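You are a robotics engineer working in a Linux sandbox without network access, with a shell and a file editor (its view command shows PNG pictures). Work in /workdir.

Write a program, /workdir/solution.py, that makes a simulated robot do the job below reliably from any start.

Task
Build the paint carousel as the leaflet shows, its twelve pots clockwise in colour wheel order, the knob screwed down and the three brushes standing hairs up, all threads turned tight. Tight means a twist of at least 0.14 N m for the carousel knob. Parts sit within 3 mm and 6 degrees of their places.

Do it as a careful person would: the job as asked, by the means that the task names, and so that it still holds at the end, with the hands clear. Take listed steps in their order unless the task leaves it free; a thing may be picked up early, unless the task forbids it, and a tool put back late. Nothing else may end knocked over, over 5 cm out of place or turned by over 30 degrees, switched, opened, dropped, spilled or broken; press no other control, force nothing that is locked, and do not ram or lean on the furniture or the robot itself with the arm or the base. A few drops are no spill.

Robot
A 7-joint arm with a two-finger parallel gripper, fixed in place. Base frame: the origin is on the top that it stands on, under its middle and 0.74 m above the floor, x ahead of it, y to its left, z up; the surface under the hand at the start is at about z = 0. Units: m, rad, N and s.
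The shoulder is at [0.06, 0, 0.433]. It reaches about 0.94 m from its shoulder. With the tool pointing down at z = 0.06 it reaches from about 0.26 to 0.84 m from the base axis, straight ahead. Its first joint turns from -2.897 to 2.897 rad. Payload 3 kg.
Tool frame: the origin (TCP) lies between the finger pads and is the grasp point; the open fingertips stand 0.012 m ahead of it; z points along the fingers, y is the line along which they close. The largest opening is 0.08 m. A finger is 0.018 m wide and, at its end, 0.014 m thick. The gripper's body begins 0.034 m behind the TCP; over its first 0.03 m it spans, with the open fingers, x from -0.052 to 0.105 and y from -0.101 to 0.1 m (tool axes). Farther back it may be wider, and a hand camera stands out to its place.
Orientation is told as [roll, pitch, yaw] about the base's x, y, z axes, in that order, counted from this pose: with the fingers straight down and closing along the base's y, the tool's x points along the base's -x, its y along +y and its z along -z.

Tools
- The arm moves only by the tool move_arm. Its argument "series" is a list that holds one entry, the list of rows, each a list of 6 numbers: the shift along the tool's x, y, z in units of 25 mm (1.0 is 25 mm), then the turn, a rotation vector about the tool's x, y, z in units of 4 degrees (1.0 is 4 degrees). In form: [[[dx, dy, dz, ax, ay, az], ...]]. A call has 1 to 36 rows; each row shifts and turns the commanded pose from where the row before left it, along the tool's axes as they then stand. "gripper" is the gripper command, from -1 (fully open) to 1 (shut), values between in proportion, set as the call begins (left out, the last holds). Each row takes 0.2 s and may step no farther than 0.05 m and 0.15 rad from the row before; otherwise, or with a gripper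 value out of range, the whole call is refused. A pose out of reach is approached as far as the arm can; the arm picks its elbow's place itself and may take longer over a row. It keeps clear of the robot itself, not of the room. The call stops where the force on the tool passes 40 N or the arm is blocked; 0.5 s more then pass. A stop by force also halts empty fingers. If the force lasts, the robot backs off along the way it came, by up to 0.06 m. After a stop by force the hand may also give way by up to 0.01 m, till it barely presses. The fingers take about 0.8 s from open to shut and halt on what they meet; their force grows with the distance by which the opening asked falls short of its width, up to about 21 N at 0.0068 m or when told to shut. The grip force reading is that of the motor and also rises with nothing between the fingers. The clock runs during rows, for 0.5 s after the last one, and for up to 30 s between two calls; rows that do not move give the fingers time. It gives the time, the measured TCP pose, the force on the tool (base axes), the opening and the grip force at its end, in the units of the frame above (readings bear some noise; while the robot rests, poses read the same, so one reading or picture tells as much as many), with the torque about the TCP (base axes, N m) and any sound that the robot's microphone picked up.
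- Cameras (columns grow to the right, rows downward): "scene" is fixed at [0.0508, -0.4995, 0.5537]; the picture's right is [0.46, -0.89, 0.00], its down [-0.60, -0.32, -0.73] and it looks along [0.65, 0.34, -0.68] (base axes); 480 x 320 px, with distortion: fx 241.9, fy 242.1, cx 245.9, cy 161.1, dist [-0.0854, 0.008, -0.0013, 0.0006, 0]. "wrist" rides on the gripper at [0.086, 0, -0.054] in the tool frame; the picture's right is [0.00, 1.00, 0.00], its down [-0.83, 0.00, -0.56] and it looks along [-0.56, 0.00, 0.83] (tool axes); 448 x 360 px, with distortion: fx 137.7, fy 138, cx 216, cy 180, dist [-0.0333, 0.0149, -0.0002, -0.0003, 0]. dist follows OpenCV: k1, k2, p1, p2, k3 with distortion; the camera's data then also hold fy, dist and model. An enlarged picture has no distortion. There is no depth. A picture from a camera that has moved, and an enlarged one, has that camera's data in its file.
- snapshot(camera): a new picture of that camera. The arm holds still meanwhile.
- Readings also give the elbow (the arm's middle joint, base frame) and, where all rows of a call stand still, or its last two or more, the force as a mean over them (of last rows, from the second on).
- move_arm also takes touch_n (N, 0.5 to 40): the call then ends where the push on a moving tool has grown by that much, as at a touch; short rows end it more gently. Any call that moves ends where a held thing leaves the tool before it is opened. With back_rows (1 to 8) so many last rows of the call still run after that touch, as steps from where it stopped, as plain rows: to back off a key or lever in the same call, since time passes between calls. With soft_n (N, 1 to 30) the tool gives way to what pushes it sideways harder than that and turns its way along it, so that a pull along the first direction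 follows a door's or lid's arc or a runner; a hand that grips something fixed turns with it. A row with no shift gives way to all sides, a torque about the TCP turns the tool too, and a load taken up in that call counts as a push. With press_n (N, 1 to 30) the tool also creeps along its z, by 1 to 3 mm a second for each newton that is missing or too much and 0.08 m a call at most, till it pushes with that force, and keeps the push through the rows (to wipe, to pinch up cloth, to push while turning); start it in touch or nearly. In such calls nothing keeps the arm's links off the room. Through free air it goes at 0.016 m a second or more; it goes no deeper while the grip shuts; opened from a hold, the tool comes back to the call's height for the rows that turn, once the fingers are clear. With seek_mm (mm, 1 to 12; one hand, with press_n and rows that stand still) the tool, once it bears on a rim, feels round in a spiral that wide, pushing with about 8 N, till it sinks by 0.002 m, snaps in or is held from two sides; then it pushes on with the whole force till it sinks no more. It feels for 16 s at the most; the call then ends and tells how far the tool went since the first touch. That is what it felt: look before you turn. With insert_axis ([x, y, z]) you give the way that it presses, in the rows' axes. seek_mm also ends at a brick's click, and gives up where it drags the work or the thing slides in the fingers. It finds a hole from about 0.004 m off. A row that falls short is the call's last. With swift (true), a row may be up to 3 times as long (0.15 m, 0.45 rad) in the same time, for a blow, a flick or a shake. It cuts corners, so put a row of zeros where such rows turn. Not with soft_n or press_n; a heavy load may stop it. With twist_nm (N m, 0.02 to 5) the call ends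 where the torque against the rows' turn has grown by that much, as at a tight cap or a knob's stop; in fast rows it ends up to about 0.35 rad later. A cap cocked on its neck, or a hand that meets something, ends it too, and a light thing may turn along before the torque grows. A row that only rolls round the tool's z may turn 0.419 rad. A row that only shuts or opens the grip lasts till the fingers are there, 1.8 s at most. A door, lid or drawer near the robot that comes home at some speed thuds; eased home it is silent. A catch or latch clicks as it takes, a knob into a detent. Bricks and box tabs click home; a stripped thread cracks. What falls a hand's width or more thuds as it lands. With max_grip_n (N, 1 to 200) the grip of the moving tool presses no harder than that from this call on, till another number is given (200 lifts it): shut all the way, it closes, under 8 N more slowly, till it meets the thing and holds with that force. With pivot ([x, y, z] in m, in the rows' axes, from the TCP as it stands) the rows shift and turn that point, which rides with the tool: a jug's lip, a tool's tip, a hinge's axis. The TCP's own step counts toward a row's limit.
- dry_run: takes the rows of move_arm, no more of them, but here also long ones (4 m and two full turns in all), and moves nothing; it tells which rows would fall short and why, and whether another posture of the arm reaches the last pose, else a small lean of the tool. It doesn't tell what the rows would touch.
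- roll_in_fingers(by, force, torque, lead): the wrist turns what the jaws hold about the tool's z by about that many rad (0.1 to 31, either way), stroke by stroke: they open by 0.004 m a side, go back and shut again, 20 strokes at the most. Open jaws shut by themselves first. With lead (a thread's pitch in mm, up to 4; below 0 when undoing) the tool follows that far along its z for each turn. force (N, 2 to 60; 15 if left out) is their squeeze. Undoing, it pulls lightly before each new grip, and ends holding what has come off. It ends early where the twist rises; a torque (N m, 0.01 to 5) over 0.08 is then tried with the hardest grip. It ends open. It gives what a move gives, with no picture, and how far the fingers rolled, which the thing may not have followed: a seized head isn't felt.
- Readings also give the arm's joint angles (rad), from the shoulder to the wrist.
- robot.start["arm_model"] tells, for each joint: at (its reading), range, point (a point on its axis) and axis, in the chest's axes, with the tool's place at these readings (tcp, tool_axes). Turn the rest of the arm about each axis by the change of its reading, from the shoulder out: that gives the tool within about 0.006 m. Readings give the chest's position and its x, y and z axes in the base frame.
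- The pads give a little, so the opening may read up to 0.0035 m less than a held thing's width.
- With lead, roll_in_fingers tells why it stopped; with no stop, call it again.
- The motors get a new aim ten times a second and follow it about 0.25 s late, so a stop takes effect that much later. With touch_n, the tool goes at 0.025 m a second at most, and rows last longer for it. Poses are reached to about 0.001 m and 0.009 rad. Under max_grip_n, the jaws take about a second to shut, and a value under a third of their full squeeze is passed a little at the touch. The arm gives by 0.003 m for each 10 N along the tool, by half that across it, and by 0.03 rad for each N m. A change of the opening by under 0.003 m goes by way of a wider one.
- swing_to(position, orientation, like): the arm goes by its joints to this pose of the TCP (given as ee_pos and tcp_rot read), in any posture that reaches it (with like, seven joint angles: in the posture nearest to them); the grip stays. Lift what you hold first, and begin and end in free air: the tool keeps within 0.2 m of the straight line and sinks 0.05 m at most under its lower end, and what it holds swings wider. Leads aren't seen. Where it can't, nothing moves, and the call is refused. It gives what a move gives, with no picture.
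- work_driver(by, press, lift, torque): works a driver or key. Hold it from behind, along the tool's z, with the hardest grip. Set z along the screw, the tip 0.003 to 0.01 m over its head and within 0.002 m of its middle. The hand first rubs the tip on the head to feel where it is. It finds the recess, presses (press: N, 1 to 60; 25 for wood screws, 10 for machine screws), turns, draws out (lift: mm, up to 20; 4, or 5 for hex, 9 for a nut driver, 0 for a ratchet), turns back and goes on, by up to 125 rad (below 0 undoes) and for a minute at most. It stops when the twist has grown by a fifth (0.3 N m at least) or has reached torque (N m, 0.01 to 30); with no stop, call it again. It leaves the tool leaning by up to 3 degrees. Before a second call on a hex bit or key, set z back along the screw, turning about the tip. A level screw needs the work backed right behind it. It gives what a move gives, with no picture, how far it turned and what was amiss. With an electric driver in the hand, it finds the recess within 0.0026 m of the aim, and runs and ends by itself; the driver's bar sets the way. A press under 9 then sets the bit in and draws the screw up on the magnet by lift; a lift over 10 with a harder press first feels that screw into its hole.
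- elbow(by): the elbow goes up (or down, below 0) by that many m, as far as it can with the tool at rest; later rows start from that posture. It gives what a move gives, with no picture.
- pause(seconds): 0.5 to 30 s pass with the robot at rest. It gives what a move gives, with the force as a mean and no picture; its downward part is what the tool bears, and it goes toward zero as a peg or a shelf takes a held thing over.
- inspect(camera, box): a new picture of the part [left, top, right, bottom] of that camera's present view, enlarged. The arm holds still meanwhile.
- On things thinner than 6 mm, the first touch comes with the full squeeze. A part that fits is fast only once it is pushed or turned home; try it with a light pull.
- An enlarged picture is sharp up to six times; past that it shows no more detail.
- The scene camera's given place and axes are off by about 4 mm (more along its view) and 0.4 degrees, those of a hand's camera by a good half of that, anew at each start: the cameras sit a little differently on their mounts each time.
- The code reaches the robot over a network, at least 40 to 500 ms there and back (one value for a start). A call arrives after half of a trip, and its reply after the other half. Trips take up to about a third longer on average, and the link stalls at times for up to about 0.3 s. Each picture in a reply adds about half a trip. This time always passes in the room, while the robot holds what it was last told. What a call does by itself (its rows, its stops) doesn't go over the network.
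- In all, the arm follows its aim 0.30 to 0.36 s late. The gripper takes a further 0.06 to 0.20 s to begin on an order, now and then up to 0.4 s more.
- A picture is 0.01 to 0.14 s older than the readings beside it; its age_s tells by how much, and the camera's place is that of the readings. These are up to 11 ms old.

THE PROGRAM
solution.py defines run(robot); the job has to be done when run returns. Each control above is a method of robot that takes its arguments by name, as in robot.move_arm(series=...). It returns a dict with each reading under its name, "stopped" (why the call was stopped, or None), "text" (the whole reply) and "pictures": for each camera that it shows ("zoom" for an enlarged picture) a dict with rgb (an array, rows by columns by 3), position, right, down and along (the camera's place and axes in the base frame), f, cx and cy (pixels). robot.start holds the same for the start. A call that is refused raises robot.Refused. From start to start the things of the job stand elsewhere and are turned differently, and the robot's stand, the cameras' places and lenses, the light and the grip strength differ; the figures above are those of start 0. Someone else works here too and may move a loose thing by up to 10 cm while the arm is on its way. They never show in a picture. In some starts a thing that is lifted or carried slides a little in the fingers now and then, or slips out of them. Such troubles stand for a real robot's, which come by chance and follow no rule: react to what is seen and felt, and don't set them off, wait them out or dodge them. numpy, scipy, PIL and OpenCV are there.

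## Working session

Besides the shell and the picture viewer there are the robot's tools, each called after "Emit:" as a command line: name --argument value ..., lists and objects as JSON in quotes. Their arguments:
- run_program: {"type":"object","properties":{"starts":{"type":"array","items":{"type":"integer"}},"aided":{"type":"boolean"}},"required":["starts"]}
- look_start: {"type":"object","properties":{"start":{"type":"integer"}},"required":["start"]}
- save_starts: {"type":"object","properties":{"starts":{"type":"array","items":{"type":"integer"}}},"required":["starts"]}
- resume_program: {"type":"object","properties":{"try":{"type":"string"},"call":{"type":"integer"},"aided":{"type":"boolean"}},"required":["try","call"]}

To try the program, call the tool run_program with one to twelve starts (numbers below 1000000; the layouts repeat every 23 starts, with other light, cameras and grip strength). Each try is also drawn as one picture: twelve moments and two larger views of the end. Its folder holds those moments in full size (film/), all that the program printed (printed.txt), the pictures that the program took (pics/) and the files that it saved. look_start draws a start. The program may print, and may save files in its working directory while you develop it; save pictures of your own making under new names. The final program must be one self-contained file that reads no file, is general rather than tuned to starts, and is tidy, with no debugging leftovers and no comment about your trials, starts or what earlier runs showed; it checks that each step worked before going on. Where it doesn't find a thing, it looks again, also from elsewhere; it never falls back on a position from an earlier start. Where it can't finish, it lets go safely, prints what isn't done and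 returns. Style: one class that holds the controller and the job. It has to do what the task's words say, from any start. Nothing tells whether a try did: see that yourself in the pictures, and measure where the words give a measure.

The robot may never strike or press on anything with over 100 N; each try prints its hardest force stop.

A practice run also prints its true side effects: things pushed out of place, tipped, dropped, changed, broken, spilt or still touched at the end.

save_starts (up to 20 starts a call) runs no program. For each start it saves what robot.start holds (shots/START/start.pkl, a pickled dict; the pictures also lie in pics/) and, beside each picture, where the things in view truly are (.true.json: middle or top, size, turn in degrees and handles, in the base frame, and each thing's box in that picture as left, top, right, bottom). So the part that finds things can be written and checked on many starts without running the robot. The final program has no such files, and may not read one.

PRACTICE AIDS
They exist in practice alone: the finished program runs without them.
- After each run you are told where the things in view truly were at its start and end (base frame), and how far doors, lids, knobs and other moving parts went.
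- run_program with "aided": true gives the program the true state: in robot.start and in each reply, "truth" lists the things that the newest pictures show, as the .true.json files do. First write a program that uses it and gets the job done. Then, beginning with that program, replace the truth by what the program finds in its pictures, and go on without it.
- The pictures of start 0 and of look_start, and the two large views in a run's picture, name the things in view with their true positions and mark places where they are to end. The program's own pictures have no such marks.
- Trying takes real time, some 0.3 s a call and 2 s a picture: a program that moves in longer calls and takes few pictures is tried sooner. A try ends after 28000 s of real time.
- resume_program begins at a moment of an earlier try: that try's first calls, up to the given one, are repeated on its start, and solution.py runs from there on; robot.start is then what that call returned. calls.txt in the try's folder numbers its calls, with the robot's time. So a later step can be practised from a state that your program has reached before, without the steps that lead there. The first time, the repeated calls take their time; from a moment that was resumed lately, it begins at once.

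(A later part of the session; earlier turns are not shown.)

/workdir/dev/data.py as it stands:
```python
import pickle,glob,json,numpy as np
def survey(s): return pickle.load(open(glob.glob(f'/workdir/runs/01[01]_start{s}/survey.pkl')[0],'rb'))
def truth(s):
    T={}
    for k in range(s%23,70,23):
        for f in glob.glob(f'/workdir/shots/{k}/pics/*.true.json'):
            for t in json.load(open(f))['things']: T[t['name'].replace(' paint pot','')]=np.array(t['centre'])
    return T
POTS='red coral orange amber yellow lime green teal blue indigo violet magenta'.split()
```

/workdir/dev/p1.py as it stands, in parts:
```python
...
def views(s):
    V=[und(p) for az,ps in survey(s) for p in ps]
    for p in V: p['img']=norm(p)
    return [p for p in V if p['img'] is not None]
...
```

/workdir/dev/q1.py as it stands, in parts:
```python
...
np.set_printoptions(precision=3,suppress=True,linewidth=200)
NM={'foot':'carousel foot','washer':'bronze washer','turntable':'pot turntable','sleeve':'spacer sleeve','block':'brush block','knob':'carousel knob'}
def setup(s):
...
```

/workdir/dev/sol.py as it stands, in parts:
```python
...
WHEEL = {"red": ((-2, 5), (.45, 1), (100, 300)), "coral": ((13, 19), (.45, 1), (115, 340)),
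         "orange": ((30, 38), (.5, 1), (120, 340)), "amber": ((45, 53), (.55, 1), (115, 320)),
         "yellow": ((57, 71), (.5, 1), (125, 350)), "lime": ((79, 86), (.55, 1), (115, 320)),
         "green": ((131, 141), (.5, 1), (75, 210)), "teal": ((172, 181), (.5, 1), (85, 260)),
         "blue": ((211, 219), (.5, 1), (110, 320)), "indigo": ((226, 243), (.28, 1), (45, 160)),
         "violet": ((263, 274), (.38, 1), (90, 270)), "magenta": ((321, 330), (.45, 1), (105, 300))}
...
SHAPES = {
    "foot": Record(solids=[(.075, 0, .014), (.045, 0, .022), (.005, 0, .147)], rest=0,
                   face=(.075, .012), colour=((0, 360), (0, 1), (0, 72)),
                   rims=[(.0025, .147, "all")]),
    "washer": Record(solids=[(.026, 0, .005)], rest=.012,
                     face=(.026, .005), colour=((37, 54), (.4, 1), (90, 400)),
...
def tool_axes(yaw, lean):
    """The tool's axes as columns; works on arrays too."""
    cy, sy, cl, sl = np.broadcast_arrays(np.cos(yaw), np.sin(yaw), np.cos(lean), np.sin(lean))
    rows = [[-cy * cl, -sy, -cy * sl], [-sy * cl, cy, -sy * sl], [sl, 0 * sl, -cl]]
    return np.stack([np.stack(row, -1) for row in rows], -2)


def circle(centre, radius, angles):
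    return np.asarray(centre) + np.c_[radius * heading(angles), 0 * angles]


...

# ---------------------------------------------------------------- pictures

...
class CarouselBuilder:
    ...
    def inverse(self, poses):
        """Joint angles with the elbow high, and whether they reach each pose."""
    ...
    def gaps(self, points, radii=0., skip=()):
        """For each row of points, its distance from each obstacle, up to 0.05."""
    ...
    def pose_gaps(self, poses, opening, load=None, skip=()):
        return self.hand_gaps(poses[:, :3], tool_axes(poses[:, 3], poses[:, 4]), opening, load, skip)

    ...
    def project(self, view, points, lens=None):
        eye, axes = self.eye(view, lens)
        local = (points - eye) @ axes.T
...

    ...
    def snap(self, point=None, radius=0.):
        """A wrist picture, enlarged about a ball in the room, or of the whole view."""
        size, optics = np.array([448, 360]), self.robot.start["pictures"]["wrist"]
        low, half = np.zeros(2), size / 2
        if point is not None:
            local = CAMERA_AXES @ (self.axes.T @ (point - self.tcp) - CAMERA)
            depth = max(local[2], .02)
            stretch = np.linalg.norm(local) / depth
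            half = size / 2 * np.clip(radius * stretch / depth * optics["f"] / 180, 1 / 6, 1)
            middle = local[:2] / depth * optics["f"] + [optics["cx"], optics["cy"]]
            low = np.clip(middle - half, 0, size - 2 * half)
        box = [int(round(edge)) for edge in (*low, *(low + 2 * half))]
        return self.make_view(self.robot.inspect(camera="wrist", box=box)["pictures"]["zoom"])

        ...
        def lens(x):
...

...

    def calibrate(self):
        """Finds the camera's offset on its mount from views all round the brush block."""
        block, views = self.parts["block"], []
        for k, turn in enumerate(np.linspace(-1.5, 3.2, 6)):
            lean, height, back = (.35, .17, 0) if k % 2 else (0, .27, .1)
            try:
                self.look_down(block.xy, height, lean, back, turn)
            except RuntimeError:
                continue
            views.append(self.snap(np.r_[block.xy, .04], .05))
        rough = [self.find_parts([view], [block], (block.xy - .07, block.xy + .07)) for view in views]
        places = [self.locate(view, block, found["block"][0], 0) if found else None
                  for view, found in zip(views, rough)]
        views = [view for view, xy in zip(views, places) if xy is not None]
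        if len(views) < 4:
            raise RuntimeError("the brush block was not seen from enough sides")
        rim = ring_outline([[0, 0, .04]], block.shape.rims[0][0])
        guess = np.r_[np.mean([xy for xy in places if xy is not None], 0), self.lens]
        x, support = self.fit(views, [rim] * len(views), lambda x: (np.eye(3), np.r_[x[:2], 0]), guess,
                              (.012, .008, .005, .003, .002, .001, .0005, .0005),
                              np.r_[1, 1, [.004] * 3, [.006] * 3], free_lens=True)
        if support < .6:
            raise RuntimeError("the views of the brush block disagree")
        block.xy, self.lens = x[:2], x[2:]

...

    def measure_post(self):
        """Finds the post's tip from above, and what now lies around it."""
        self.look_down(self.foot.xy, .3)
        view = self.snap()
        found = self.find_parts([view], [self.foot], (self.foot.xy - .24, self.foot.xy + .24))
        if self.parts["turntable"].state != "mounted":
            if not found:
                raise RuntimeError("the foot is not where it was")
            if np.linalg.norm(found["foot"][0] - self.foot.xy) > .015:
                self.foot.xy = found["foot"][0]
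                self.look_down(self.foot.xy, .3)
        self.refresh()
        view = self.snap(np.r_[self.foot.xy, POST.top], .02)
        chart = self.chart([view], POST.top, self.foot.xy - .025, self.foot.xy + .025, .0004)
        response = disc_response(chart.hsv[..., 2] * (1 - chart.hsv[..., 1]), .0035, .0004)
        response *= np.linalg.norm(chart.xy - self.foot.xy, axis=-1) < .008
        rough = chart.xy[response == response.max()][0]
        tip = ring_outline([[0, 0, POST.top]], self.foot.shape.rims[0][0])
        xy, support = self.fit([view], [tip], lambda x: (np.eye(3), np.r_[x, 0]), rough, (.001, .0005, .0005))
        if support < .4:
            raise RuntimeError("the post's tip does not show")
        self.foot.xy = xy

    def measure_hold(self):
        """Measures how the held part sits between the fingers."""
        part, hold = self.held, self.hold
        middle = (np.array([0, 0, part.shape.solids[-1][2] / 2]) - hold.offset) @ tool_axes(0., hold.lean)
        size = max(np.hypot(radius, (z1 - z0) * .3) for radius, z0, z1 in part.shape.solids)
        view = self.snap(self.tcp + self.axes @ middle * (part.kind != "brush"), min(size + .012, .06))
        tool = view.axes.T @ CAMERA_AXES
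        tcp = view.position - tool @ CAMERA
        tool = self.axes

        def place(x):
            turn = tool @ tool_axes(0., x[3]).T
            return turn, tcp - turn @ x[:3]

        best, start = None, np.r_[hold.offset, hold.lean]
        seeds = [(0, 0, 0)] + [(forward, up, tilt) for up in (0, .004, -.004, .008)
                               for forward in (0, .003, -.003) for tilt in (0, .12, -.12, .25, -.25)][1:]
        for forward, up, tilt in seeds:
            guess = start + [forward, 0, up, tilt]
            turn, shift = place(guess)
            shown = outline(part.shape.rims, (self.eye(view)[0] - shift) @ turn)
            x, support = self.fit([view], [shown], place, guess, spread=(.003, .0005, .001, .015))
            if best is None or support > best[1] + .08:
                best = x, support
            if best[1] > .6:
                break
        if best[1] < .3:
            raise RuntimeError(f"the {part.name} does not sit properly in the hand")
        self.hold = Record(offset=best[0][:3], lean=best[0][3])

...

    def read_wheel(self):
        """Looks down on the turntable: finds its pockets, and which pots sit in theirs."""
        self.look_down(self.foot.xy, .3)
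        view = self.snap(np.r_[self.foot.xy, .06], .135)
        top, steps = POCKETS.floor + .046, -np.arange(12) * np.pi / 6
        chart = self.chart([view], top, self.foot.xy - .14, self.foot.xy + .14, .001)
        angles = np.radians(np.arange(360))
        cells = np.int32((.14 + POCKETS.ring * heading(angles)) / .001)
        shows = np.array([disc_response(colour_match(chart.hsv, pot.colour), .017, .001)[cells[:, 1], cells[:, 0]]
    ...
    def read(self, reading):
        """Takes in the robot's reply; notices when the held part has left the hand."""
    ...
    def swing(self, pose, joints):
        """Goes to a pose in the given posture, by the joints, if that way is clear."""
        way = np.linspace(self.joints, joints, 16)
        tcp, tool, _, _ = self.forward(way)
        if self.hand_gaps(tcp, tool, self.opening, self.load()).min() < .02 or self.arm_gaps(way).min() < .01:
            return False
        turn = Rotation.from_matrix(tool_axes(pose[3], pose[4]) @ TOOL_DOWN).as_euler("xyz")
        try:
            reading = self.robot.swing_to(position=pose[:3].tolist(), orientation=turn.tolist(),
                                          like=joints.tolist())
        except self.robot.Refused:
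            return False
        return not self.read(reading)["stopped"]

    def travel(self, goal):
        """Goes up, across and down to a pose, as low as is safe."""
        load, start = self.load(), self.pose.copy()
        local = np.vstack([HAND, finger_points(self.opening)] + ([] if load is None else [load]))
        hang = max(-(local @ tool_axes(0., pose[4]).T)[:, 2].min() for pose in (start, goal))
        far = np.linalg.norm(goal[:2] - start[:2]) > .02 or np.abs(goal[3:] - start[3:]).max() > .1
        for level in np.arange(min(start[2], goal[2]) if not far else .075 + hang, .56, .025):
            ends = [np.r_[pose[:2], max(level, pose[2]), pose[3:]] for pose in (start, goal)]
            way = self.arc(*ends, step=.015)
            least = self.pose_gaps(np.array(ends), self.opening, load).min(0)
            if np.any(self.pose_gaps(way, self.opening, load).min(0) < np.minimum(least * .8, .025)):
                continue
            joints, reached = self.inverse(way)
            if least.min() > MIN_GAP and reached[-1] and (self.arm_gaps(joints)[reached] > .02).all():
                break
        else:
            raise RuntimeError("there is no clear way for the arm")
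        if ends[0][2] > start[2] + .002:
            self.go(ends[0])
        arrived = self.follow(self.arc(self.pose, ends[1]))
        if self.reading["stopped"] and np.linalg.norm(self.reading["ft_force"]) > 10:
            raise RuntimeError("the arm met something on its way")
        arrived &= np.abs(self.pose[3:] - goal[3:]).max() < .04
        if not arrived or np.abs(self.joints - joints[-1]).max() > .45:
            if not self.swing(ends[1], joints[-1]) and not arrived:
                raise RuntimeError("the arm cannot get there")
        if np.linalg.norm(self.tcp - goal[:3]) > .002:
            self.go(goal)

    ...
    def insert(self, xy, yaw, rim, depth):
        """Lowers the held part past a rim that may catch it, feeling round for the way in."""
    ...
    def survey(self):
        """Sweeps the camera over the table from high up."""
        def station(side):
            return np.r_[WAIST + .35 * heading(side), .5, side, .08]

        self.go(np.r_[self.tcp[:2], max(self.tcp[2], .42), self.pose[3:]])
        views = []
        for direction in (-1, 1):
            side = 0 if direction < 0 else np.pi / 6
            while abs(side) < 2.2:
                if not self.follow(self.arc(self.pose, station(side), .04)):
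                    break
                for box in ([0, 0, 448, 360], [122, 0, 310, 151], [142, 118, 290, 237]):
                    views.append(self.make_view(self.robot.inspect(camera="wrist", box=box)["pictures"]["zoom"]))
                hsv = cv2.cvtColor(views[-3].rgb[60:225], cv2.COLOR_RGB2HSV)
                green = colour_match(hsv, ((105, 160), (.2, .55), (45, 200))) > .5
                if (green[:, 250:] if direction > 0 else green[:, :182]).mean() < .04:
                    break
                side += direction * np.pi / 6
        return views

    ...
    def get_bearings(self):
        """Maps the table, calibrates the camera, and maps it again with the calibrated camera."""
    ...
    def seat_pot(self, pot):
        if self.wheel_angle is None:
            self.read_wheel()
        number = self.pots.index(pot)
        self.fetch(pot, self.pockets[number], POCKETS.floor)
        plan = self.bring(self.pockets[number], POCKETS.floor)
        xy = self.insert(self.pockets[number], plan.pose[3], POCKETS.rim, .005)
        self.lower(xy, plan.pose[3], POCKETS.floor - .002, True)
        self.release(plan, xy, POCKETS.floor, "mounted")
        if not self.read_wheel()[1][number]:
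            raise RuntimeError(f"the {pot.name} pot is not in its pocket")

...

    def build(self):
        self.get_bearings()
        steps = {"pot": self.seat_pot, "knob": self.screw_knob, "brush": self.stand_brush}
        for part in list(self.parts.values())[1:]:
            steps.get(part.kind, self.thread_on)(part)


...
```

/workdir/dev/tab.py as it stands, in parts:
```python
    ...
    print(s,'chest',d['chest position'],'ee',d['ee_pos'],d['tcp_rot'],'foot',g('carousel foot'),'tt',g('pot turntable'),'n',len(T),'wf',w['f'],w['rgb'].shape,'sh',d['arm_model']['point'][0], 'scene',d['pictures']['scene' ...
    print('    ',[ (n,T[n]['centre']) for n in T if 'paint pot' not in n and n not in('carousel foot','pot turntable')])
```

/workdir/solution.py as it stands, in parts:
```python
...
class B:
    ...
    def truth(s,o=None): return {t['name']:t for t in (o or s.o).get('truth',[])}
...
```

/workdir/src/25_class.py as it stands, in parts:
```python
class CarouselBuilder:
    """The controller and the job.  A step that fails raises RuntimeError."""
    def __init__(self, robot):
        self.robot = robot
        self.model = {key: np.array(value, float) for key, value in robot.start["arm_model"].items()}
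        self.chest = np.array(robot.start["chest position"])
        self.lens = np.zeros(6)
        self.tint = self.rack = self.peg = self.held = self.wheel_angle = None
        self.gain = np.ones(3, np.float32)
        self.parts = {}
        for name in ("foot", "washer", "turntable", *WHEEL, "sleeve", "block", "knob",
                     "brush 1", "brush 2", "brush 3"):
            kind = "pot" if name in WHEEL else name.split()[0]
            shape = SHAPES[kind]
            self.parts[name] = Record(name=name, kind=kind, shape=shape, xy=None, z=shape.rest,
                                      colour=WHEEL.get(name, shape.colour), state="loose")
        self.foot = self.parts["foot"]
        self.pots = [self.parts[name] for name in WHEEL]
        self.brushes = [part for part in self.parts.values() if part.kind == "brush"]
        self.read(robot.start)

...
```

View /workdir/start0/pics/000_scene.png

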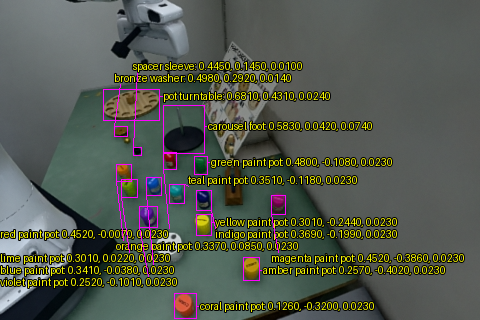

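```bash
cd /workdir; cat dev/p0.py | head -40; cat runs/016_start10/calls.txt | tail -8; ls runs/016_start10; grep -n "rolled" -r runs/016_start10/printed.txt | head -3; cat runs/016_start10/printed.txt | cut -c1-600 | head -30
```

```text
import sys; sys.path.insert(0,'/workdir/dev')
from data import *; from m import mont
import cv2
from types import SimpleNamespace as NS
def und(p):
    p=dict(p)
    if 'dist' in p:
        K=np.array([[p['f'],0,p['cx']],[0,p['fy'],p['cy']],[0,0,1]]); K2=K.copy(); K2[1,1]=p['f']
        p['rgb']=cv2.undistort(p['rgb'],K,np.array(p['dist'],float),None,K2); p['wide']=True; del p['dist']
    return p
def warp(p,z,x0,y0,W,H,res):
    M=np.array([p['right'],p['down'],p['along']]); K=np.array([[p['f'],0,p['cx']],[0,p['f'],p['cy']],[0,0,1]])
    Hm=K@M@np.c_[[res,0,0],[0,res,0],np.array([x0,y0,z])-p['position']]
    im=cv2.warpPerspective(p['rgb'],Hm,(W,H),flags=cv2.INTER_LINEAR|cv2.WARP_INVERSE_MAP)
    return im
if __name__=='__main__':
    ims=[]
    for s in (0,2,4,6,9,11,12,13,15,19,20,22):
        S=survey(s); res=0.001; out=np.zeros((600,500,3),'uint8'); best=np.full((600,500),9.)
        X,Y=np.meshgrid(-0.25+res*np.arange(500),-0.3+res*np.arange(600))
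        for az,ps in S:
            p=ps[1]; im=warp(p,0.1,-0.25,-0.3,500,600,res); c=abs((np.arctan2(Y,X-0.06)-az+np.pi)%(2*np.pi)-np.pi); m=(im.sum(2)>0)&(c<best); out[m]=im[m]; best[m]=c[m]
        out=np.clip(out*1.6,0,255).astype('uint8')
        cv2.rectangle(out,(int((-0.19+.25)/res),int((-0.125+.3)/res)),(int((0.145+.25)/res),int((0.215+.3)/res)),(255,0,0),1)
        ims.append(out[::-1].copy())
    mont(ims,'/workdir/view/m.png',6,0.62)
123 261.4 s roll_in_fingers
124 261.6 s inspect
125 328.0 s roll_in_fingers
126 328.2 s inspect
127 380.1 s roll_in_fingers
128 380.3 s inspect
129 455.0 s roll_in_fingers
130 455.1 s inspect
calls.txt
film.png
log.pkl
printed.txt
solution.py
1:{'stopped': None, 't': 261.4, 'ee_pos': [0.3834, 0.4883, 0.1567], 'tcp_rot': [-0.002, -0.007, -1.457], 'ft_force': [0.1, 1.1, -0.5], 'mean force': [-0.28, 0.05, 0.1], 'ft_torque': [0.0, -0.02, 0.02], 'gripper_width': 0.0358, 'finger_force': 0.0, 'joint angles': [1.527, 0.649, -0.525, 2.039, 0.559, 0.606, 2.075], 'fingers rolled': 17.453, 'strokes': 7}
4:{'stopped': None, 't': 328.0, 'ee_pos': [0.3834, 0.4882, 0.1533], 'tcp_rot': [-0.011, -0.009, -1.288], 'ft_force': [-0.7, 0.1, 1.1], 'mean force': [0.1, 0.03, -0.04], 'ft_torque': [-0.01, -0.02, 0.0], 'gripper_width': 0.0358, 'finger_force': 0.0, 'joint angles': [1.281, 0.593, -0.284, 2.051, 0.304, 0.552, 2.068], 'fingers rolled': 15.533, 'strokes': 6}
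7:{'stopped': 'the twist at the wrist rose to the torque asked for', 't': 380.1, 'ee_pos': [0.3832, 0.4882, 0.1522], 'tcp_rot': [0.009, 0.016, 1.703], 'ft_force': [-0.6, 0.0, 0.4], 'mean force': [-0.12, -0.12, 0.1], 'ft_torque': [0.02, -0.01, 0.05], 'gripper_width': 0.0362, 'finger_force': 0.0, 'joint angles': [0.635, 0.607, 0.339, 2.042, -0.37, 0.569, -0.468], 'fingers rolled': 6.388, 'strokes': 5}
{'stopped': None, 't': 261.4, 'ee_pos': [0.3834, 0.4883, 0.1567], 'tcp_rot': [-0.002, -0.007, -1.457], 'ft_force': [0.1, 1.1, -0.5], 'mean force': [-0.28, 0.05, 0.1], 'ft_torque': [0.0, -0.02, 0.02], 'gripper_width': 0.0358, 'finger_force': 0.0, 'joint angles': [1.527, 0.649, -0.525, 2.039, 0.559, 0.606, 2.075], 'fingers rolled': 17.453, 'strokes': 7}
   pot turntable [0.383, 0.488, 0.051] -25.0 0 [0.027, 0.075]
   brush block [0.384, 0.488, 0.115] 97.0 0 [0.095, 0.135]
{'stopped': None, 't': 328.0, 'ee_pos': [0.3834, 0.4882, 0.1533], 'tcp_rot': [-0.011, -0.009, -1.288], 'ft_force': [-0.7, 0.1, 1.1], 'mean force': [0.1, 0.03, -0.04], 'ft_torque': [-0.01, -0.02, 0.0], 'gripper_width': 0.0358, 'finger_force': 0.0, 'joint angles': [1.281, 0.593, -0.284, 2.051, 0.304, 0.552, 2.068], 'fingers rolled': 15.533, 'strokes': 6}
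   pot turntable [0.383, 0.488, 0.051] -25.0 0 [0.027, 0.075]
   brush block [0.384, 0.488, 0.115] 97.0 0 [0.095, 0.135]
{'stopped': 'the twist at the wrist rose to the torque asked for', 't': 380.1, 'ee_pos': [0.3832, 0.4882, 0.1522], 'tcp_rot': [0.009, 0.016, 1.703], 'ft_force': [-0.6, 0.0, 0.4], 'mean force': [-0.12, -0.12, 0.1], 'ft_torque': [0.02, -0.01, 0.05], 'gripper_width': 0.0362, 'finger_force': 0.0, 'joint angles': [0.635, 0.607, 0.339, 2.042, -0.37, 0.569, -0.468], 'fingers rolled': 6.388, 'strokes': 5}
   pot turntable [0.383, 0.488, 0.051] -25.0 0 [0.027, 0.075]
   brush block [0.384, 0.488, 0.115] 97.0 0 [0.095, 0.135]
   carousel knob [0.383, 0.488, 0.146] -49.0 0 [0.136, 0.156]
{'stopped': 'the twist at the wrist rose to the torque asked for', 't': 455.0, 'ee_pos': [0.3829, 0.489, 0.1527], 'tcp_rot': [-0.016, 0.0, -0.846], 'ft_force': [0.6, 0.1, -0.8], 'mean force': [-0.08, -0.06, -0.12], 'ft_torque': [0.01, 0.01, 0.0], 'gripper_width': 0.0368, 'finger_force': 0.1, 'joint angles': [1.34, 0.607, -0.34, 2.044, 0.375, 0.565, 1.58], 'fingers rolled': 15.01, 'strokes': 7}
   pot turntable [0.383, 0.488, 0.051] -25.0 0 [0.027, 0.075]
   brush block [0.383, 0.488, 0.115] 97.0 0 [0.095, 0.135]
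   carousel knob [0.383, 0.488, 0.146] -59.0 0 [0.136, 0.156]
t: 455.0
ee_pos: [0.3829, 0.489, 0.1527]
tcp_rot: [-0.016, 0.0, -0.846]
ft_force: [0.6, 0.1, -0.8]
mean force: [-0.08, -0.06, -0.12]
ft_torque: [0.01, 0.01, 0.0]
gripper_width: 0.0368
finger_force: 0.1
joint angles: [1.34, 0.607, -0.34, 2.044, 0.375, 0.565, 1.58]
elbow: [0.1404, 0.2297, 0.6479]
chest position: [0.0002, -0.0, 0.433]
chest axes: [[1.0, 0.0, 0.0], [0.0, 1.0, 0.0], [0.0, 0.0, 1.0]]
fingers rolled: 15.01
strokes: 7
stopped: the twist at the wrist rose to the torque asked for
```

```bash
cd /workdir; cat > dev/tail.py <<'EOF'


# ================================================================ DEV ONLY
import pickle, time, traceback, base64, sys, os, zlib
STATE = None
DEVOPT = {}
#STATE_HERE
np.set_printoptions(precision=4, suppress=True, linewidth=220)
LOG = open("log.txt", "w")
DEPTH = [0]


def log(*a):
    LOG.write("  " * DEPTH[0] + " ".join(str(x) for x in a) + "\n"); LOG.flush()


def short(x):
    if isinstance(x, Record):
        if hasattr(x, "name"): return x.name
        if hasattr(x, "rgb"): return "view"
        if hasattr(x, "pose"): return "plan(%s cost %.2f nfull %d nempty %d)" % (x.pose, x.cost, len(x.full), len(x.empty))
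        if hasattr(x, "offset"): return "hold(%s %.3f)" % (x.offset, x.lean)
        return "rec"
    if isinstance(x, (list, tuple)): return "[" + ",".join(short(y) for y in x[:8]) + "]"
    if isinstance(x, dict): return "{" + ",".join(k + ":" + short(v) for k, v in x.items()) + "}"
    if isinstance(x, np.ndarray): return str(x) if x.size < 14 and x.dtype != object else "arr%s" % (x.shape,)
    if isinstance(x, (float, np.floating)): return "%.4f" % x
    return str(x)


class Spy:
    def __init__(self, robot):
        self._r, self.n, self.start, self.Refused, self.truth = robot, DEVOPT.get("call", 0), robot.start, robot.Refused, {}
        self.keep(robot.start)

    def keep(self, r):
        t = r.get("truth")
        if t:
            for th in (t["things"] if isinstance(t, dict) else t):
                self.truth[th["name"]] = (self.n, th)

    def __getattr__(self, name):
        f = getattr(self._r, name)

        def call(**k):
            self.n += 1
            r = f(**k)
            self.keep(r)
            a = {q: v for q, v in k.items() if q != "series"}
            if name == "inspect": log("#%d inspect" % self.n, a["box"])
            else:
                log("#%d %s t=%.0f rows=%s" % (self.n, name, r["t"], len(k["series"][0]) if "series" in k else ""), short(a) if name != "swing_to" else "", r["ee_pos"], "F", r.get("mean force", r["ft_force"]), "T", r["ft_torque"], "w", r["gripper_width"], r["finger_force"],
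                    "STOP " + r["stopped"] if r["stopped"] else "", {q: v for q, v in r.items() if q not in ("t", "ee_pos", "tcp_rot", "ft_force", "mean force", "ft_torque", "gripper_width", "finger_force", "joint angles", "elbow", "chest position", "chest axes", "stopped", "text", "pictures", "truth")} or "",
                    *[l for l in r["text"].split("\n") if "sound" in l or "heard" in l])
            return r
        return call


NAMES = {"foot": "carousel foot", "washer": "bronze washer", "turntable": "pot turntable", "sleeve": "spacer sleeve", "block": "brush block", "knob": "carousel knob"}
QUIET = set("forward inverse obstacles gaps hand_gaps pose_gaps arm_gaps load_points load make_view balance hide eye project chart on_table open_ground edges read follow line arc go feel settle set_jaws way_out plan_reach jaw_opening usual_hold pose_for underside loose hide_tall hide_part snap fit".split())


def wrapm(name, f):
    def g(self, *a, **k):
        if name in ("step",):
            d = {q: v for q, v in self.__dict__.items() if q not in ("robot", "reading", "views")}
            pickle.dump(d, open("state_%04d.pkl" % self.robot.n, "wb"))
        log(">", name, *[short(x) for x in a], *["%s=%s" % (q, short(v)) for q, v in k.items()])
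        DEPTH[0] += 1; t = time.process_time()
        try:
            r = f(self, *a, **k)
        except Exception as e:
            DEPTH[0] -= 1
            log("! %s %r" % (name, e)); raise
        DEPTH[0] -= 1
        t = time.process_time() - t
        extra = ""
        if name == "measure_hold": extra = short(self.hold)
        if name == "measure_post": extra = short(self.foot.xy)
        if name == "calibrate": extra = short(self.lens)
        if name == "read_wheel": extra = "angle %.4f centre %s" % (self.wheel_angle, self.pockets.mean(0))
        part = a[1] if name == "locate" else self.foot if name == "measure_post" else self.held if name == "measure_hold" else None
        if part is not None:
            th = self.robot.truth.get(NAMES.get(part.name, part.name + " paint pot"))
            if th:
                extra += " TRUE@%d %s" % (th[0], {q: v for q, v in th[1].items() if q not in ("name", "box")})
                if name == "measure_hold":
                    extra += " EST %s" % (self.tcp - self.axes @ tool_axes(0., self.hold.lean).T @ (self.hold.offset - [0, 0, part.shape.solids[-1][2] / 2]))
        if r is not None or extra or t > 1.5: log("<", name, short(r) if r is not None else "", extra, "cpu %.1f" % t if t > 1.5 else "")
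        return r
    return g


def devfit(self, views, outlines, place, guess, *a, **k):
    x, support = _fit(self, views, outlines, place, guess, *a, **k)
    who = sys._getframe(1).f_code.co_name
    log("fit", who, short(x), "support %.2f" % support)
    if len(views) == 1:
        turn, shift = place(x)
        im = np.clip(views[0].rgb, 0, 255).astype("uint8")
        im[views[0].clear == 0] //= 2
        im = cv2.resize(im, None, fx=1.5, fy=1.5, interpolation=cv2.INTER_CUBIC)
        for p in (self.project(views[0], outlines[0][0] @ turn.T + shift) + .5) * 1.5 - .5:
            if np.abs(p).max() < 3000: cv2.circle(im, tuple(int(round(v * 16)) for v in p), 16, (255, 0, 255), -1, cv2.LINE_AA, 4)
        cv2.putText(im, "%.2f" % support, (4, 40), 0, .6, (255, 255, 0), 1)
        fn = "f%04d_%s.jpg" % (self.robot.n, who)
        if support >= BEST.get(fn, -1):
            BEST[fn] = support
            cv2.imwrite(fn, im[..., ::-1])
    return x, support


BEST = {}
_fit = CarouselBuilder.fit
CarouselBuilder.fit = devfit
for _n, _f in list(vars(CarouselBuilder).items()):
    if callable(_f) and not _n.startswith("_") and _n not in QUIET and not isinstance(_f, staticmethod):
        setattr(CarouselBuilder, _n, wrapm(_n, _f))


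def run(robot):
    spy = Spy(robot)
    try:
        if STATE:
            c = CarouselBuilder.__new__(CarouselBuilder)
            c.__dict__.update(pickle.loads(zlib.decompress(base64.b64decode(STATE))))
            for p in c.parts.values(): p.shape = SHAPES[p.kind]
            c.robot = spy; c.read(spy.start)
        else:
            c = CarouselBuilder(spy)
        c.build()
    except Exception:
        log(traceback.format_exc()); print(traceback.format_exc()[-600:])
    log("cpu total %.0f" % time.process_time())
EOF
cat > dev/build.sh <<'EOF'
#!/bin/sh
# usage: build.sh [final | dev [state.pkl]]
cd /workdir
cat src/*.py > dev/sol.py
case "$1" in
final) cp dev/sol.py solution.py;;
dev) python - "$2" <<'PY'
import sys,base64,zlib,re
t=open('/workdir/dev/tail.py').read()
if sys.argv[1]:
    n=int(re.search(r'state_(\d+)',sys.argv[1]).group(1))
    t=t.replace('#STATE_HERE','STATE=%r\nDEVOPT["call"]=%d'%(base64.b64encode(zlib.compress(open(sys.argv[1],'rb').read())),n))
open('/workdir/solution.py','w').write(open('/workdir/dev/sol.py').read()+t)
PY
;;
esac
EOF
python - <<'EOF'
import re
p='/workdir/src/25_class.py'; s=open(p).read()
s=s.replace('''        self.lens = np.zeros(6)
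''','''        self.optics = {key: robot.start["pictures"]["wrist"][key] for key in ("f", "cx", "cy")}
        self.lens = np.zeros(6)
''')
open(p,'w').write(s)
p='/workdir/src/40_measure.py'; s=open(p).read()
s=s.replace('size, optics = np.array([448, 360]), self.robot.start["pictures"]["wrist"]','size, optics = np.array([448, 360]), self.optics')
open(p,'w').write(s)
p='/workdir/src/60_job.py'; s=open(p).read()
s=s.replace("number = self.pots.index(pot)","number = list(WHEEL).index(pot.name)")
s=s.replace('''    def build(self):
        self.get_bearings()
        steps = {"pot": self.seat_pot, "knob": self.screw_knob, "brush": self.stand_brush}
        for part in list(self.parts.values())[1:]:
            steps.get(part.kind, self.thread_on)(part)
''','''    def step(self, part):
        steps = {"pot": self.seat_pot, "knob": self.screw_knob, "brush": self.stand_brush}
        steps.get(part.kind, self.thread_on)(part)

    def build(self):
        if not self.lens.any():
            self.get_bearings()
        for part in list(self.parts.values())[1:]:
            if part.state != "mounted":
                self.step(part)
''')
open(p,'w').write(s)
EOF
sh dev/build.sh dev; python -c "import ast;ast.parse(open('/workdir/solution.py').read())"
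```

```text
(no output)
```

Emit:
run_program --starts '[10]' --aided true

```text
start 10: the program ran to its end; ended at 15 s after 18 calls; force stops 0; side effects: none; picture: runs/019_start10/film.png
truly, at the start (base frame, m): carousel foot middle [0.383, 0.489, 0.074], turned -12.0 degrees; bronze washer middle [0.237, 0.478, 0.014], turned -71.0 degrees; pot turntable middle [0.3, 0.784, 0.024], turned 20.0 degrees; red paint pot middle [0.21, 0.104, 0.023], turned -41.0 degrees; coral paint pot middle [0.321, -0.018, 0.023], turned -153.0 degrees; orange paint pot middle [0.149, 0.442, 0.023], turned -104.0 degrees; amber paint pot middle [0.62, 0.105, 0.023], turned -163.0 degrees; yellow paint pot middle [0.534, -0.052, 0.023], turned 116.0 degrees; lime paint pot middle [0.341, 0.074, 0.023], turned 94.0 degrees; green paint pot middle [0.354, 0.283, 0.023], turned -97.0 degrees; teal paint pot middle [0.404, 0.014, 0.023], turned 177.0 degrees; blue paint pot middle [0.542, 0.123, 0.023], turned -114.0 degrees; indigo paint pot middle [0.446, -0.048, 0.023], turned -98.0 degrees; violet paint pot middle [0.108, 0.382, 0.023], turned -138.0 degrees; magenta paint pot middle [0.428, 0.246, 0.023], turned 82.0 degrees; spacer sleeve middle [0.066, 0.502, 0.01], turned -168.0 degrees
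truly, at the end (base frame, m): carousel foot middle [0.383, 0.489, 0.074], turned -12.0 degrees; bronze washer middle [0.237, 0.478, 0.014], turned -71.0 degrees; pot turntable middle [0.3, 0.784, 0.024], turned 20.0 degrees; red paint pot middle [0.21, 0.104, 0.023], turned -41.0 degrees; coral paint pot middle [0.321, -0.018, 0.023], turned -153.0 degrees; orange paint pot middle [0.149, 0.442, 0.023], turned -104.0 degrees; amber paint pot middle [0.62, 0.105, 0.023], turned -163.0 degrees; yellow paint pot middle [0.534, -0.052, 0.023], turned 116.0 degrees; lime paint pot middle [0.341, 0.074, 0.023], turned 94.0 degrees; green paint pot middle [0.354, 0.283, 0.023], turned -97.0 degrees; teal paint pot middle [0.404, 0.014, 0.023], turned 177.0 degrees; blue paint pot middle [0.542, 0.123, 0.023], turned -114.0 degrees; indigo paint pot middle [0.446, -0.048, 0.023], turned -98.0 degrees; violet paint pot middle [0.108, 0.382, 0.023], turned -138.0 degrees; magenta paint pot middle [0.428, 0.246, 0.023], turned 82.0 degrees; spacer sleeve middle [0.066, 0.502, 0.01], turned -168.0 degrees
py", line 1392, in run
    c.build()
    ~~~~~~~^^
  File "solution.py", line 1332, in g
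    r = f(self, *a, **k)
  File "solution.py", line 1254, in build
    self.get_bearings()
    ~~~~~~~~~~~~~~~~~^^
  File "solution.py", line 1332, in g
    r = f(self, *a, **k)
  File "solution.py", line 1174, in get_bearings
    self.calibrate()
    ~~~~~~~~~~~~~~^^
  File "solution.py", line 1332, in g
    r = f(self, *a, **k)
  File "solution.py", line 608, in calibrate
    raise RuntimeError("the brush block was not seen from enough sides")
RuntimeError: the brush block was not seen from enough sides
```

```bash
cd /workdir; cut -c1-230 runs/019_start10/log.txt | head -70
```

```text
> build
  > get_bearings
    > survey
      #1 move_arm t=2 rows=4 {} [0.4834, 0.0365, 0.4208] F [-0.7, -0.1, -0.1] T [0.02, 0.01, 0.0] w 0.0797 0.2  {"joints allow a turn about the tool's z of": [2.094, -4.538]}
      #2 move_arm t=3 rows=3 {} [0.4102, 0.0001, 0.4977] F [-0.2, 0.5, 0.0] T [-0.02, 0.03, -0.04] w 0.0797 0.0  {"joints allow a turn about the tool's z of": [3.142, -4.712]}
      #3 inspect [0, 0, 448, 360]
      #4 inspect [122, 0, 310, 151]
      #5 inspect [142, 118, 290, 237]
      #6 move_arm t=5 rows=5 {} [0.3627, 0.1763, 0.5006] F [-0.1, -0.6, -0.7] T [-0.01, 0.02, 0.03] w 0.0797 0.1  {"joints allow a turn about the tool's z of": [2.443, -4.712]}
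      #7 inspect [0, 0, 448, 360]
      #8 inspect [122, 0, 310, 151]
      #9 inspect [142, 118, 290, 237]
      #10 move_arm t=8 rows=5 {} [0.2353, 0.3027, 0.5019] F [-0.1, -0.1, 0.4] T [0.01, 0.01, -0.01] w 0.0797 0.0  {"joints allow a turn about the tool's z of": [1.92, -4.712]}
      #11 inspect [0, 0, 448, 360]
      #12 inspect [122, 0, 310, 151]
      #13 inspect [142, 118, 290, 237]
      #14 move_arm t=10 rows=5 {} [0.0603, 0.3495, 0.4995] F [-0.2, 0.5, -0.3] T [0.05, 0.0, 0.01] w 0.0797 0.0  {"joints allow a turn about the tool's z of": [0.524, -4.363]}
      #15 inspect [0, 0, 448, 360]
      #16 inspect [122, 0, 310, 151]
      #17 inspect [142, 118, 290, 237]
      #18 move_arm t=15 rows=5 {} [-0.0946, 0.3145, 0.4999] F [0.1, -0.8, -0.1] T [-0.01, -0.02, 0.01] w 0.0797 0.0  {'out of reach, approached as far as the arm can': "row 5 (row 5: the arm would meet the robot's body; short by 0
    < survey [view,view,view,view,view,view,view,view]  
    > map_room [view,view,view,view,view,view,view,view]
    > find_all [view,view,view,view,view,view,view,view]
      > find_rack [view,view,view,view,view,view,view,view]
      < find_rack 0.9433  
      > find_parts [view,view,view,view,view,view,view,view] [foot,turntable,block]
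      < find_parts {foot:[[0.382 0.482],0.9799],turntable:[[0.3  0.77],0.9543],block:[[0.28  0.324],0.8508]}  
      > find_parts [view,view,view,view,view,view,view,view] [washer,red,coral,orange,amber,yellow,lime,green]
      < find_parts {washer:[[0.238 0.472],0.9941],red:[[0.212 0.102],0.9156],coral:[[ 0.322 -0.02 ],0.9981],orange:[[0.152 0.434],0.9817],amber:[[0.612 0.1  ],0.9781],yellow:[[ 0.528 -0.054],0.9941],lime:[[0.34  0.072],0.9958],gre
    > calibrate
      > look_down [0.28  0.324] 0.2700 0 0.1000 -1.5000
        > travel [ 0.2679  0.331   0.216  -0.5257  0.    ]
        ! travel RuntimeError('there is no clear way for the arm')
      ! look_down RuntimeError('there is no clear way for the arm')
      > look_down [0.28  0.324] 0.1700 0.3500 0 -0.5600
        > travel [0.3354 0.3524 0.0898 0.4743 0.35  ]
        ! travel RuntimeError('there is no clear way for the arm')
      ! look_down RuntimeError('there is no clear way for the arm')
      > look_down [0.28  0.324] 0.2700 0 0.1000 0.3800
        > travel [0.2787 0.3101 0.216  1.4743 0.    ]
        ! travel RuntimeError('there is no clear way for the arm')
      ! look_down RuntimeError('there is no clear way for the arm')
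      > look_down [0.28  0.324] 0.1700 0.3500 0 1.3200
        > travel [0.2421 0.3734 0.0898 2.2243 0.35  ]
        ! travel RuntimeError('there is no clear way for the arm')
      ! look_down RuntimeError('there is no clear way for the arm')
      > look_down [0.28  0.324] 0.2700 0 0.1000 2.2600
        > travel [0.294  0.3252 0.216  3.2243 0.    ]
        ! travel RuntimeError('there is no clear way for the arm')
      ! look_down RuntimeError('there is no clear way for the arm')
      > look_down [0.28  0.324] 0.1700 0.3500 0 3.2000
        > travel [0.2211 0.3037 0.0898 3.4743 0.35  ]
        ! travel RuntimeError('there is no clear way for the arm')
      ! look_down RuntimeError('there is no clear way for the arm')
    ! calibrate RuntimeError('the brush block was not seen from enough sides')
  ! get_bearings RuntimeError('the brush block was not seen from enough sides')
! build RuntimeError('the brush block was not seen from enough sides')
Traceback (most recent call last):
  File "solution.py", line 1392, in run
    c.build()
    ~~~~~~~^^
  File "solution.py", line 1332, in g
    r = f(self, *a, **k)
  File "solution.py", line 1254, in build
    self.get_bearings()
    ~~~~~~~~~~~~~~~~~^^
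  File "solution.py", line 1332, in g
    r = f(self, *a, **k)
  File "solution.py", line 1174, in get_bearings
```

```bash
cd /workdir; grep "#18" runs/019_start10/log.txt; python - <<'EOF'
import sys; sys.path.insert(0,'dev')
from data import *
for s in range(23):
    S=survey(s); T=truth(s)
    b=[np.degrees(np.arctan2(v[1],v[0]-.06)) for v in T.values()]
    print(s,[round(float(az),2) for az,ps in S], round(min(b)),round(max(b)))
EOF
cat dev/s2.py | head -40
```

```text
      #18 move_arm t=15 rows=5 {} [-0.0946, 0.3145, 0.4999] F [0.1, -0.8, -0.1] T [-0.01, -0.02, 0.01] w 0.0797 0.0  {'out of reach, approached as far as the arm can': "row 5 (row 5: the arm would meet the robot's body; short by 0.023 m and 0.07 rad)", "joints allow a turn about the tool's z of": [0.0, -4.014]}
0 [-0.02, -0.54, -1.07, 0.5, 1.03] -78 35
1 [0.34, -0.18, 0.87, 1.39, 1.91] -17 77
2 [0.81, 0.28, -0.24, 1.33, 1.85] 10 115
3 [1.48, 0.95, 0.43, -0.09, -0.62, 2.0] -26 84
4 [-0.97, -1.49, -2.02, -0.45, 0.08] -97 -15
5 [0.58, 0.06, 1.11, 1.63, 2.15] 19 108
6 [0.04, -0.49, 0.56] -67 38
7 [0.12, -0.41, -0.93, 0.64, 1.17] -54 41
8 [0.68, 0.16, -0.37, 1.2, 1.73] -19 79
9 [0.6, 0.08, -0.45, 1.12, 1.65, 2.17] 17 108
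10 [0.09, -0.44, 0.61, 1.13, 1.66] -7 89
11 [0.99, 0.47, -0.06, 1.51] -25 87
12 [-0.08, -0.61, -1.13, -1.65, -2.18, 0.44, 0.97] -107 32
13 [0.17, -0.35, 0.69, 1.22, 1.74] 17 103
14 [-0.25, -0.78, -1.3, 0.27, 0.79] -77 37
15 [0.11, -0.41, 0.64, 1.16, 1.68] -32 79
16 [0.91, 0.39, -0.13, 1.44, 1.96] -9 88
17 [1.03, 0.51, -0.01, -0.54, 1.56] -16 91
18 [0.45, -0.07, -0.6, -1.12, 0.97] -77 32
19 [1.23, 0.7, 0.18, -0.34, 1.75] 13 116
20 [0.78, 0.25, -0.27, 1.3, 1.82] 13 115
21 [0.6, 0.08, -0.44, -0.97, 1.13] -77 35
22 [0.66, 0.13, -0.39, -0.91, 1.18, 1.7] -24 91
import sys; sys.path.insert(0,'dev')
from data import *; from v0 import *
cal=np.array([1.9,1.1,-6.2,3.4,-3.1,0.9])*1e-3
S=survey(10)
def bk(i,k,u,v,z): return back(mk(S[i][1][k]),[u/0.75,v/0.75],z,cal).round(4)
print('block',bk(3,2,1139-1008,583-540,.04),bk(2,2,929-672,570-540,.04))
print('knob',bk(3,2,1241-1008,661-540,.015))
for u,v in((166,631),(201,634),(235,636)): print('brush',bk(0,2,u,v-540,.15))
```

View /workdir/runs/019_start10/film.png

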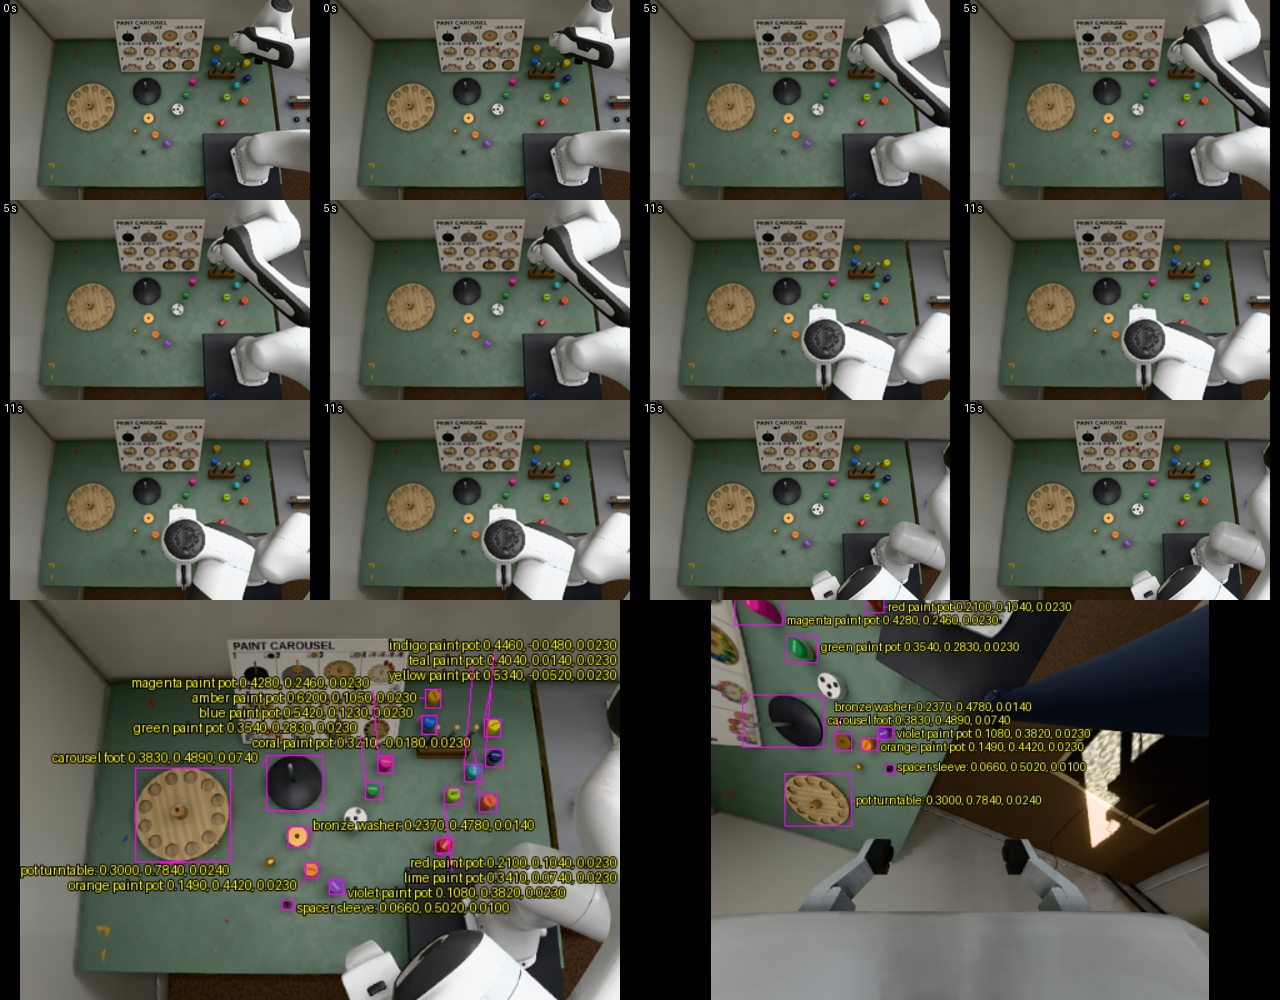

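```bash
cd /workdir; cat > dev/ed.py <<'EOF'
import glob
def rep(old,new,count=1):
    hits=[(p,open(p).read()) for p in sorted(glob.glob('/workdir/src/*.py'))]
    hits=[(p,s) for p,s in hits if old in s]
    assert len(hits)==1 and hits[0][1].count(old)==count,(len(hits),[h[1].count(old) for h in hits],old)
    open(hits[0][0],'w').write(hits[0][1].replace(old,new))
def setdef(name,text):
    """replace a method (4-space indent) or function by name"""
    import re
    for p in sorted(glob.glob('/workdir/src/*.py')):
        s=open(p).read()
        m=re.search(r'^( *)(@staticmethod\n *)?def %s\(.*\n((\1 +.*)?\n)*'%name,s,re.M)
        if m:
            body=m.group(0); tail=body[len(body.rstrip('\n')):]
            open(p,'w').write(s[:m.start()]+(text.strip('\n')+tail if text else '')+s[m.end():]); return
    raise KeyError(name)
def after(name,text):
    import re
    for p in sorted(glob.glob('/workdir/src/*.py')):
        s=open(p).read()
        m=re.search(r'^( *)(@staticmethod\n *)?def %s\(.*\n((\1 +.*)?\n)*'%name,s,re.M)
        if m:
            e=m.start()+len(m.group(0).rstrip('\n'))
            open(p,'w').write(s[:e]+('\n\n' if m.group(1) else '\n\n\n')+text.strip('\n')+s[e:]); return
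    raise KeyError(name)
EOF
python - <<'EOF'
import sys; sys.path.insert(0,'dev')
from ed import *
rep('''            side = 0 if direction < 0 else np.pi / 6
            while abs(side) < 2.2:''','''            side = 0 if direction < 0 else .45
            while abs(side) < 1.9:''')
rep("side += direction * np.pi / 6","side += direction * .45")
rep('''            least = self.pose_gaps(np.array(ends), self.opening, load).min(0)
            if np.any(self.pose_gaps(way, self.opening, load).min(0) < np.minimum(least * .8, .025)):
                continue
            joints, reached = self.inverse(way)
            if least.min() > MIN_GAP and''','''            gaps = self.pose_gaps(np.vstack([ends[0], way]), self.opening, load)
            if np.any(gaps.min(0) < np.minimum(gaps[[0, -1]].min(0) - .002, .025)):
                continue
            joints, reached = self.inverse(way)
            if gaps[-1].min() > MIN_GAP and''')
EOF
sed -i 's/"stopped", "text", "pictures", "truth")}/"stopped", "text", "pictures", "truth") and "joints allow" not in q}/' dev/tail.py
sh dev/build.sh dev
```

```text
(no output)
```

Emit:
run_program --starts '[10]' --aided true

```text
start 10: the program ran to its end; ended at 171 s after 142 calls; force stops 0; side effects: none; picture: runs/020_start10/film.png
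truly, at the start (base frame, m): carousel foot middle [0.383, 0.489, 0.074], turned -12.0 degrees; bronze washer middle [0.237, 0.478, 0.014], turned -71.0 degrees; pot turntable middle [0.3, 0.784, 0.024], turned 20.0 degrees; red paint pot middle [0.21, 0.104, 0.023], turned -41.0 degrees; coral paint pot middle [0.321, -0.018, 0.023], turned -153.0 degrees; orange paint pot middle [0.149, 0.442, 0.023], turned -104.0 degrees; amber paint pot middle [0.62, 0.105, 0.023], turned -163.0 degrees; yellow paint pot middle [0.534, -0.052, 0.023], turned 116.0 degrees; lime paint pot middle [0.341, 0.074, 0.023], turned 94.0 degrees; green paint pot middle [0.354, 0.283, 0.023], turned -97.0 degrees; teal paint pot middle [0.404, 0.014, 0.023], turned 177.0 degrees; blue paint pot middle [0.542, 0.123, 0.023], turned -114.0 degrees; indigo paint pot middle [0.446, -0.048, 0.023], turned -98.0 degrees; violet paint pot middle [0.108, 0.382, 0.023], turned -138.0 degrees; magenta paint pot middle [0.428, 0.246, 0.023], turned 82.0 degrees; spacer sleeve middle [0.066, 0.502, 0.01], turned -168.0 degrees
truly, at the end (base frame, m): carousel foot middle [0.383, 0.489, 0.074], turned -12.0 degrees; bronze washer middle [0.383, 0.489, 0.025], turned -111.0 degrees; pot turntable middle [0.3, 0.784, 0.024], turned 20.0 degrees; red paint pot middle [0.21, 0.104, 0.023], turned -41.0 degrees; coral paint pot middle [0.321, -0.018, 0.023], turned -153.0 degrees; orange paint pot middle [0.149, 0.442, 0.023], turned -104.0 degrees; amber paint pot middle [0.62, 0.105, 0.023], turned -163.0 degrees; yellow paint pot middle [0.534, -0.052, 0.023], turned 116.0 degrees; lime paint pot middle [0.341, 0.074, 0.023], turned 94.0 degrees; green paint pot middle [0.354, 0.283, 0.023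], turned -97.0 degrees; teal paint pot middle [0.404, 0.014, 0.023], turned 177.0 degrees; blue paint pot middle [0.542, 0.123, 0.023], turned -114.0 degrees; indigo paint pot middle [0.446, -0.048, 0.023], turned -98.0 degrees; violet paint pot middle [0.108, 0.382, 0.023], turned -138.0 degrees; magenta paint pot middle [0.428, 0.246, 0.023], turned 82.0 degrees; spacer sleeve middle [0.066, 0.502, 0.01], turned -168.0 degrees
self.step(part)
    ~~~~~~~~~^^^^^^
  File "solution.py", line 1332, in g
    r = f(self, *a, **k)
  File "solution.py", line 1250, in step
    steps.get(part.kind, self.thread_on)(part)
    ~~~~~~~~~~~~~~~~~~~~~~~~~~~~~~~~~~~~^^^^^^
  File "solution.py", line 1332, in g
    r = f(self, *a, **k)
  File "solution.py", line 1193, in thread_on
    self.measure_post()
    ~~~~~~~~~~~~~~~~~^^
  File "solution.py", line 1332, in g
    r = f(self, *a, **k)
  File "solution.py", line 678, in measure_post
    raise RuntimeError("the post's tip does not show")
RuntimeError: the post's tip does not show
```

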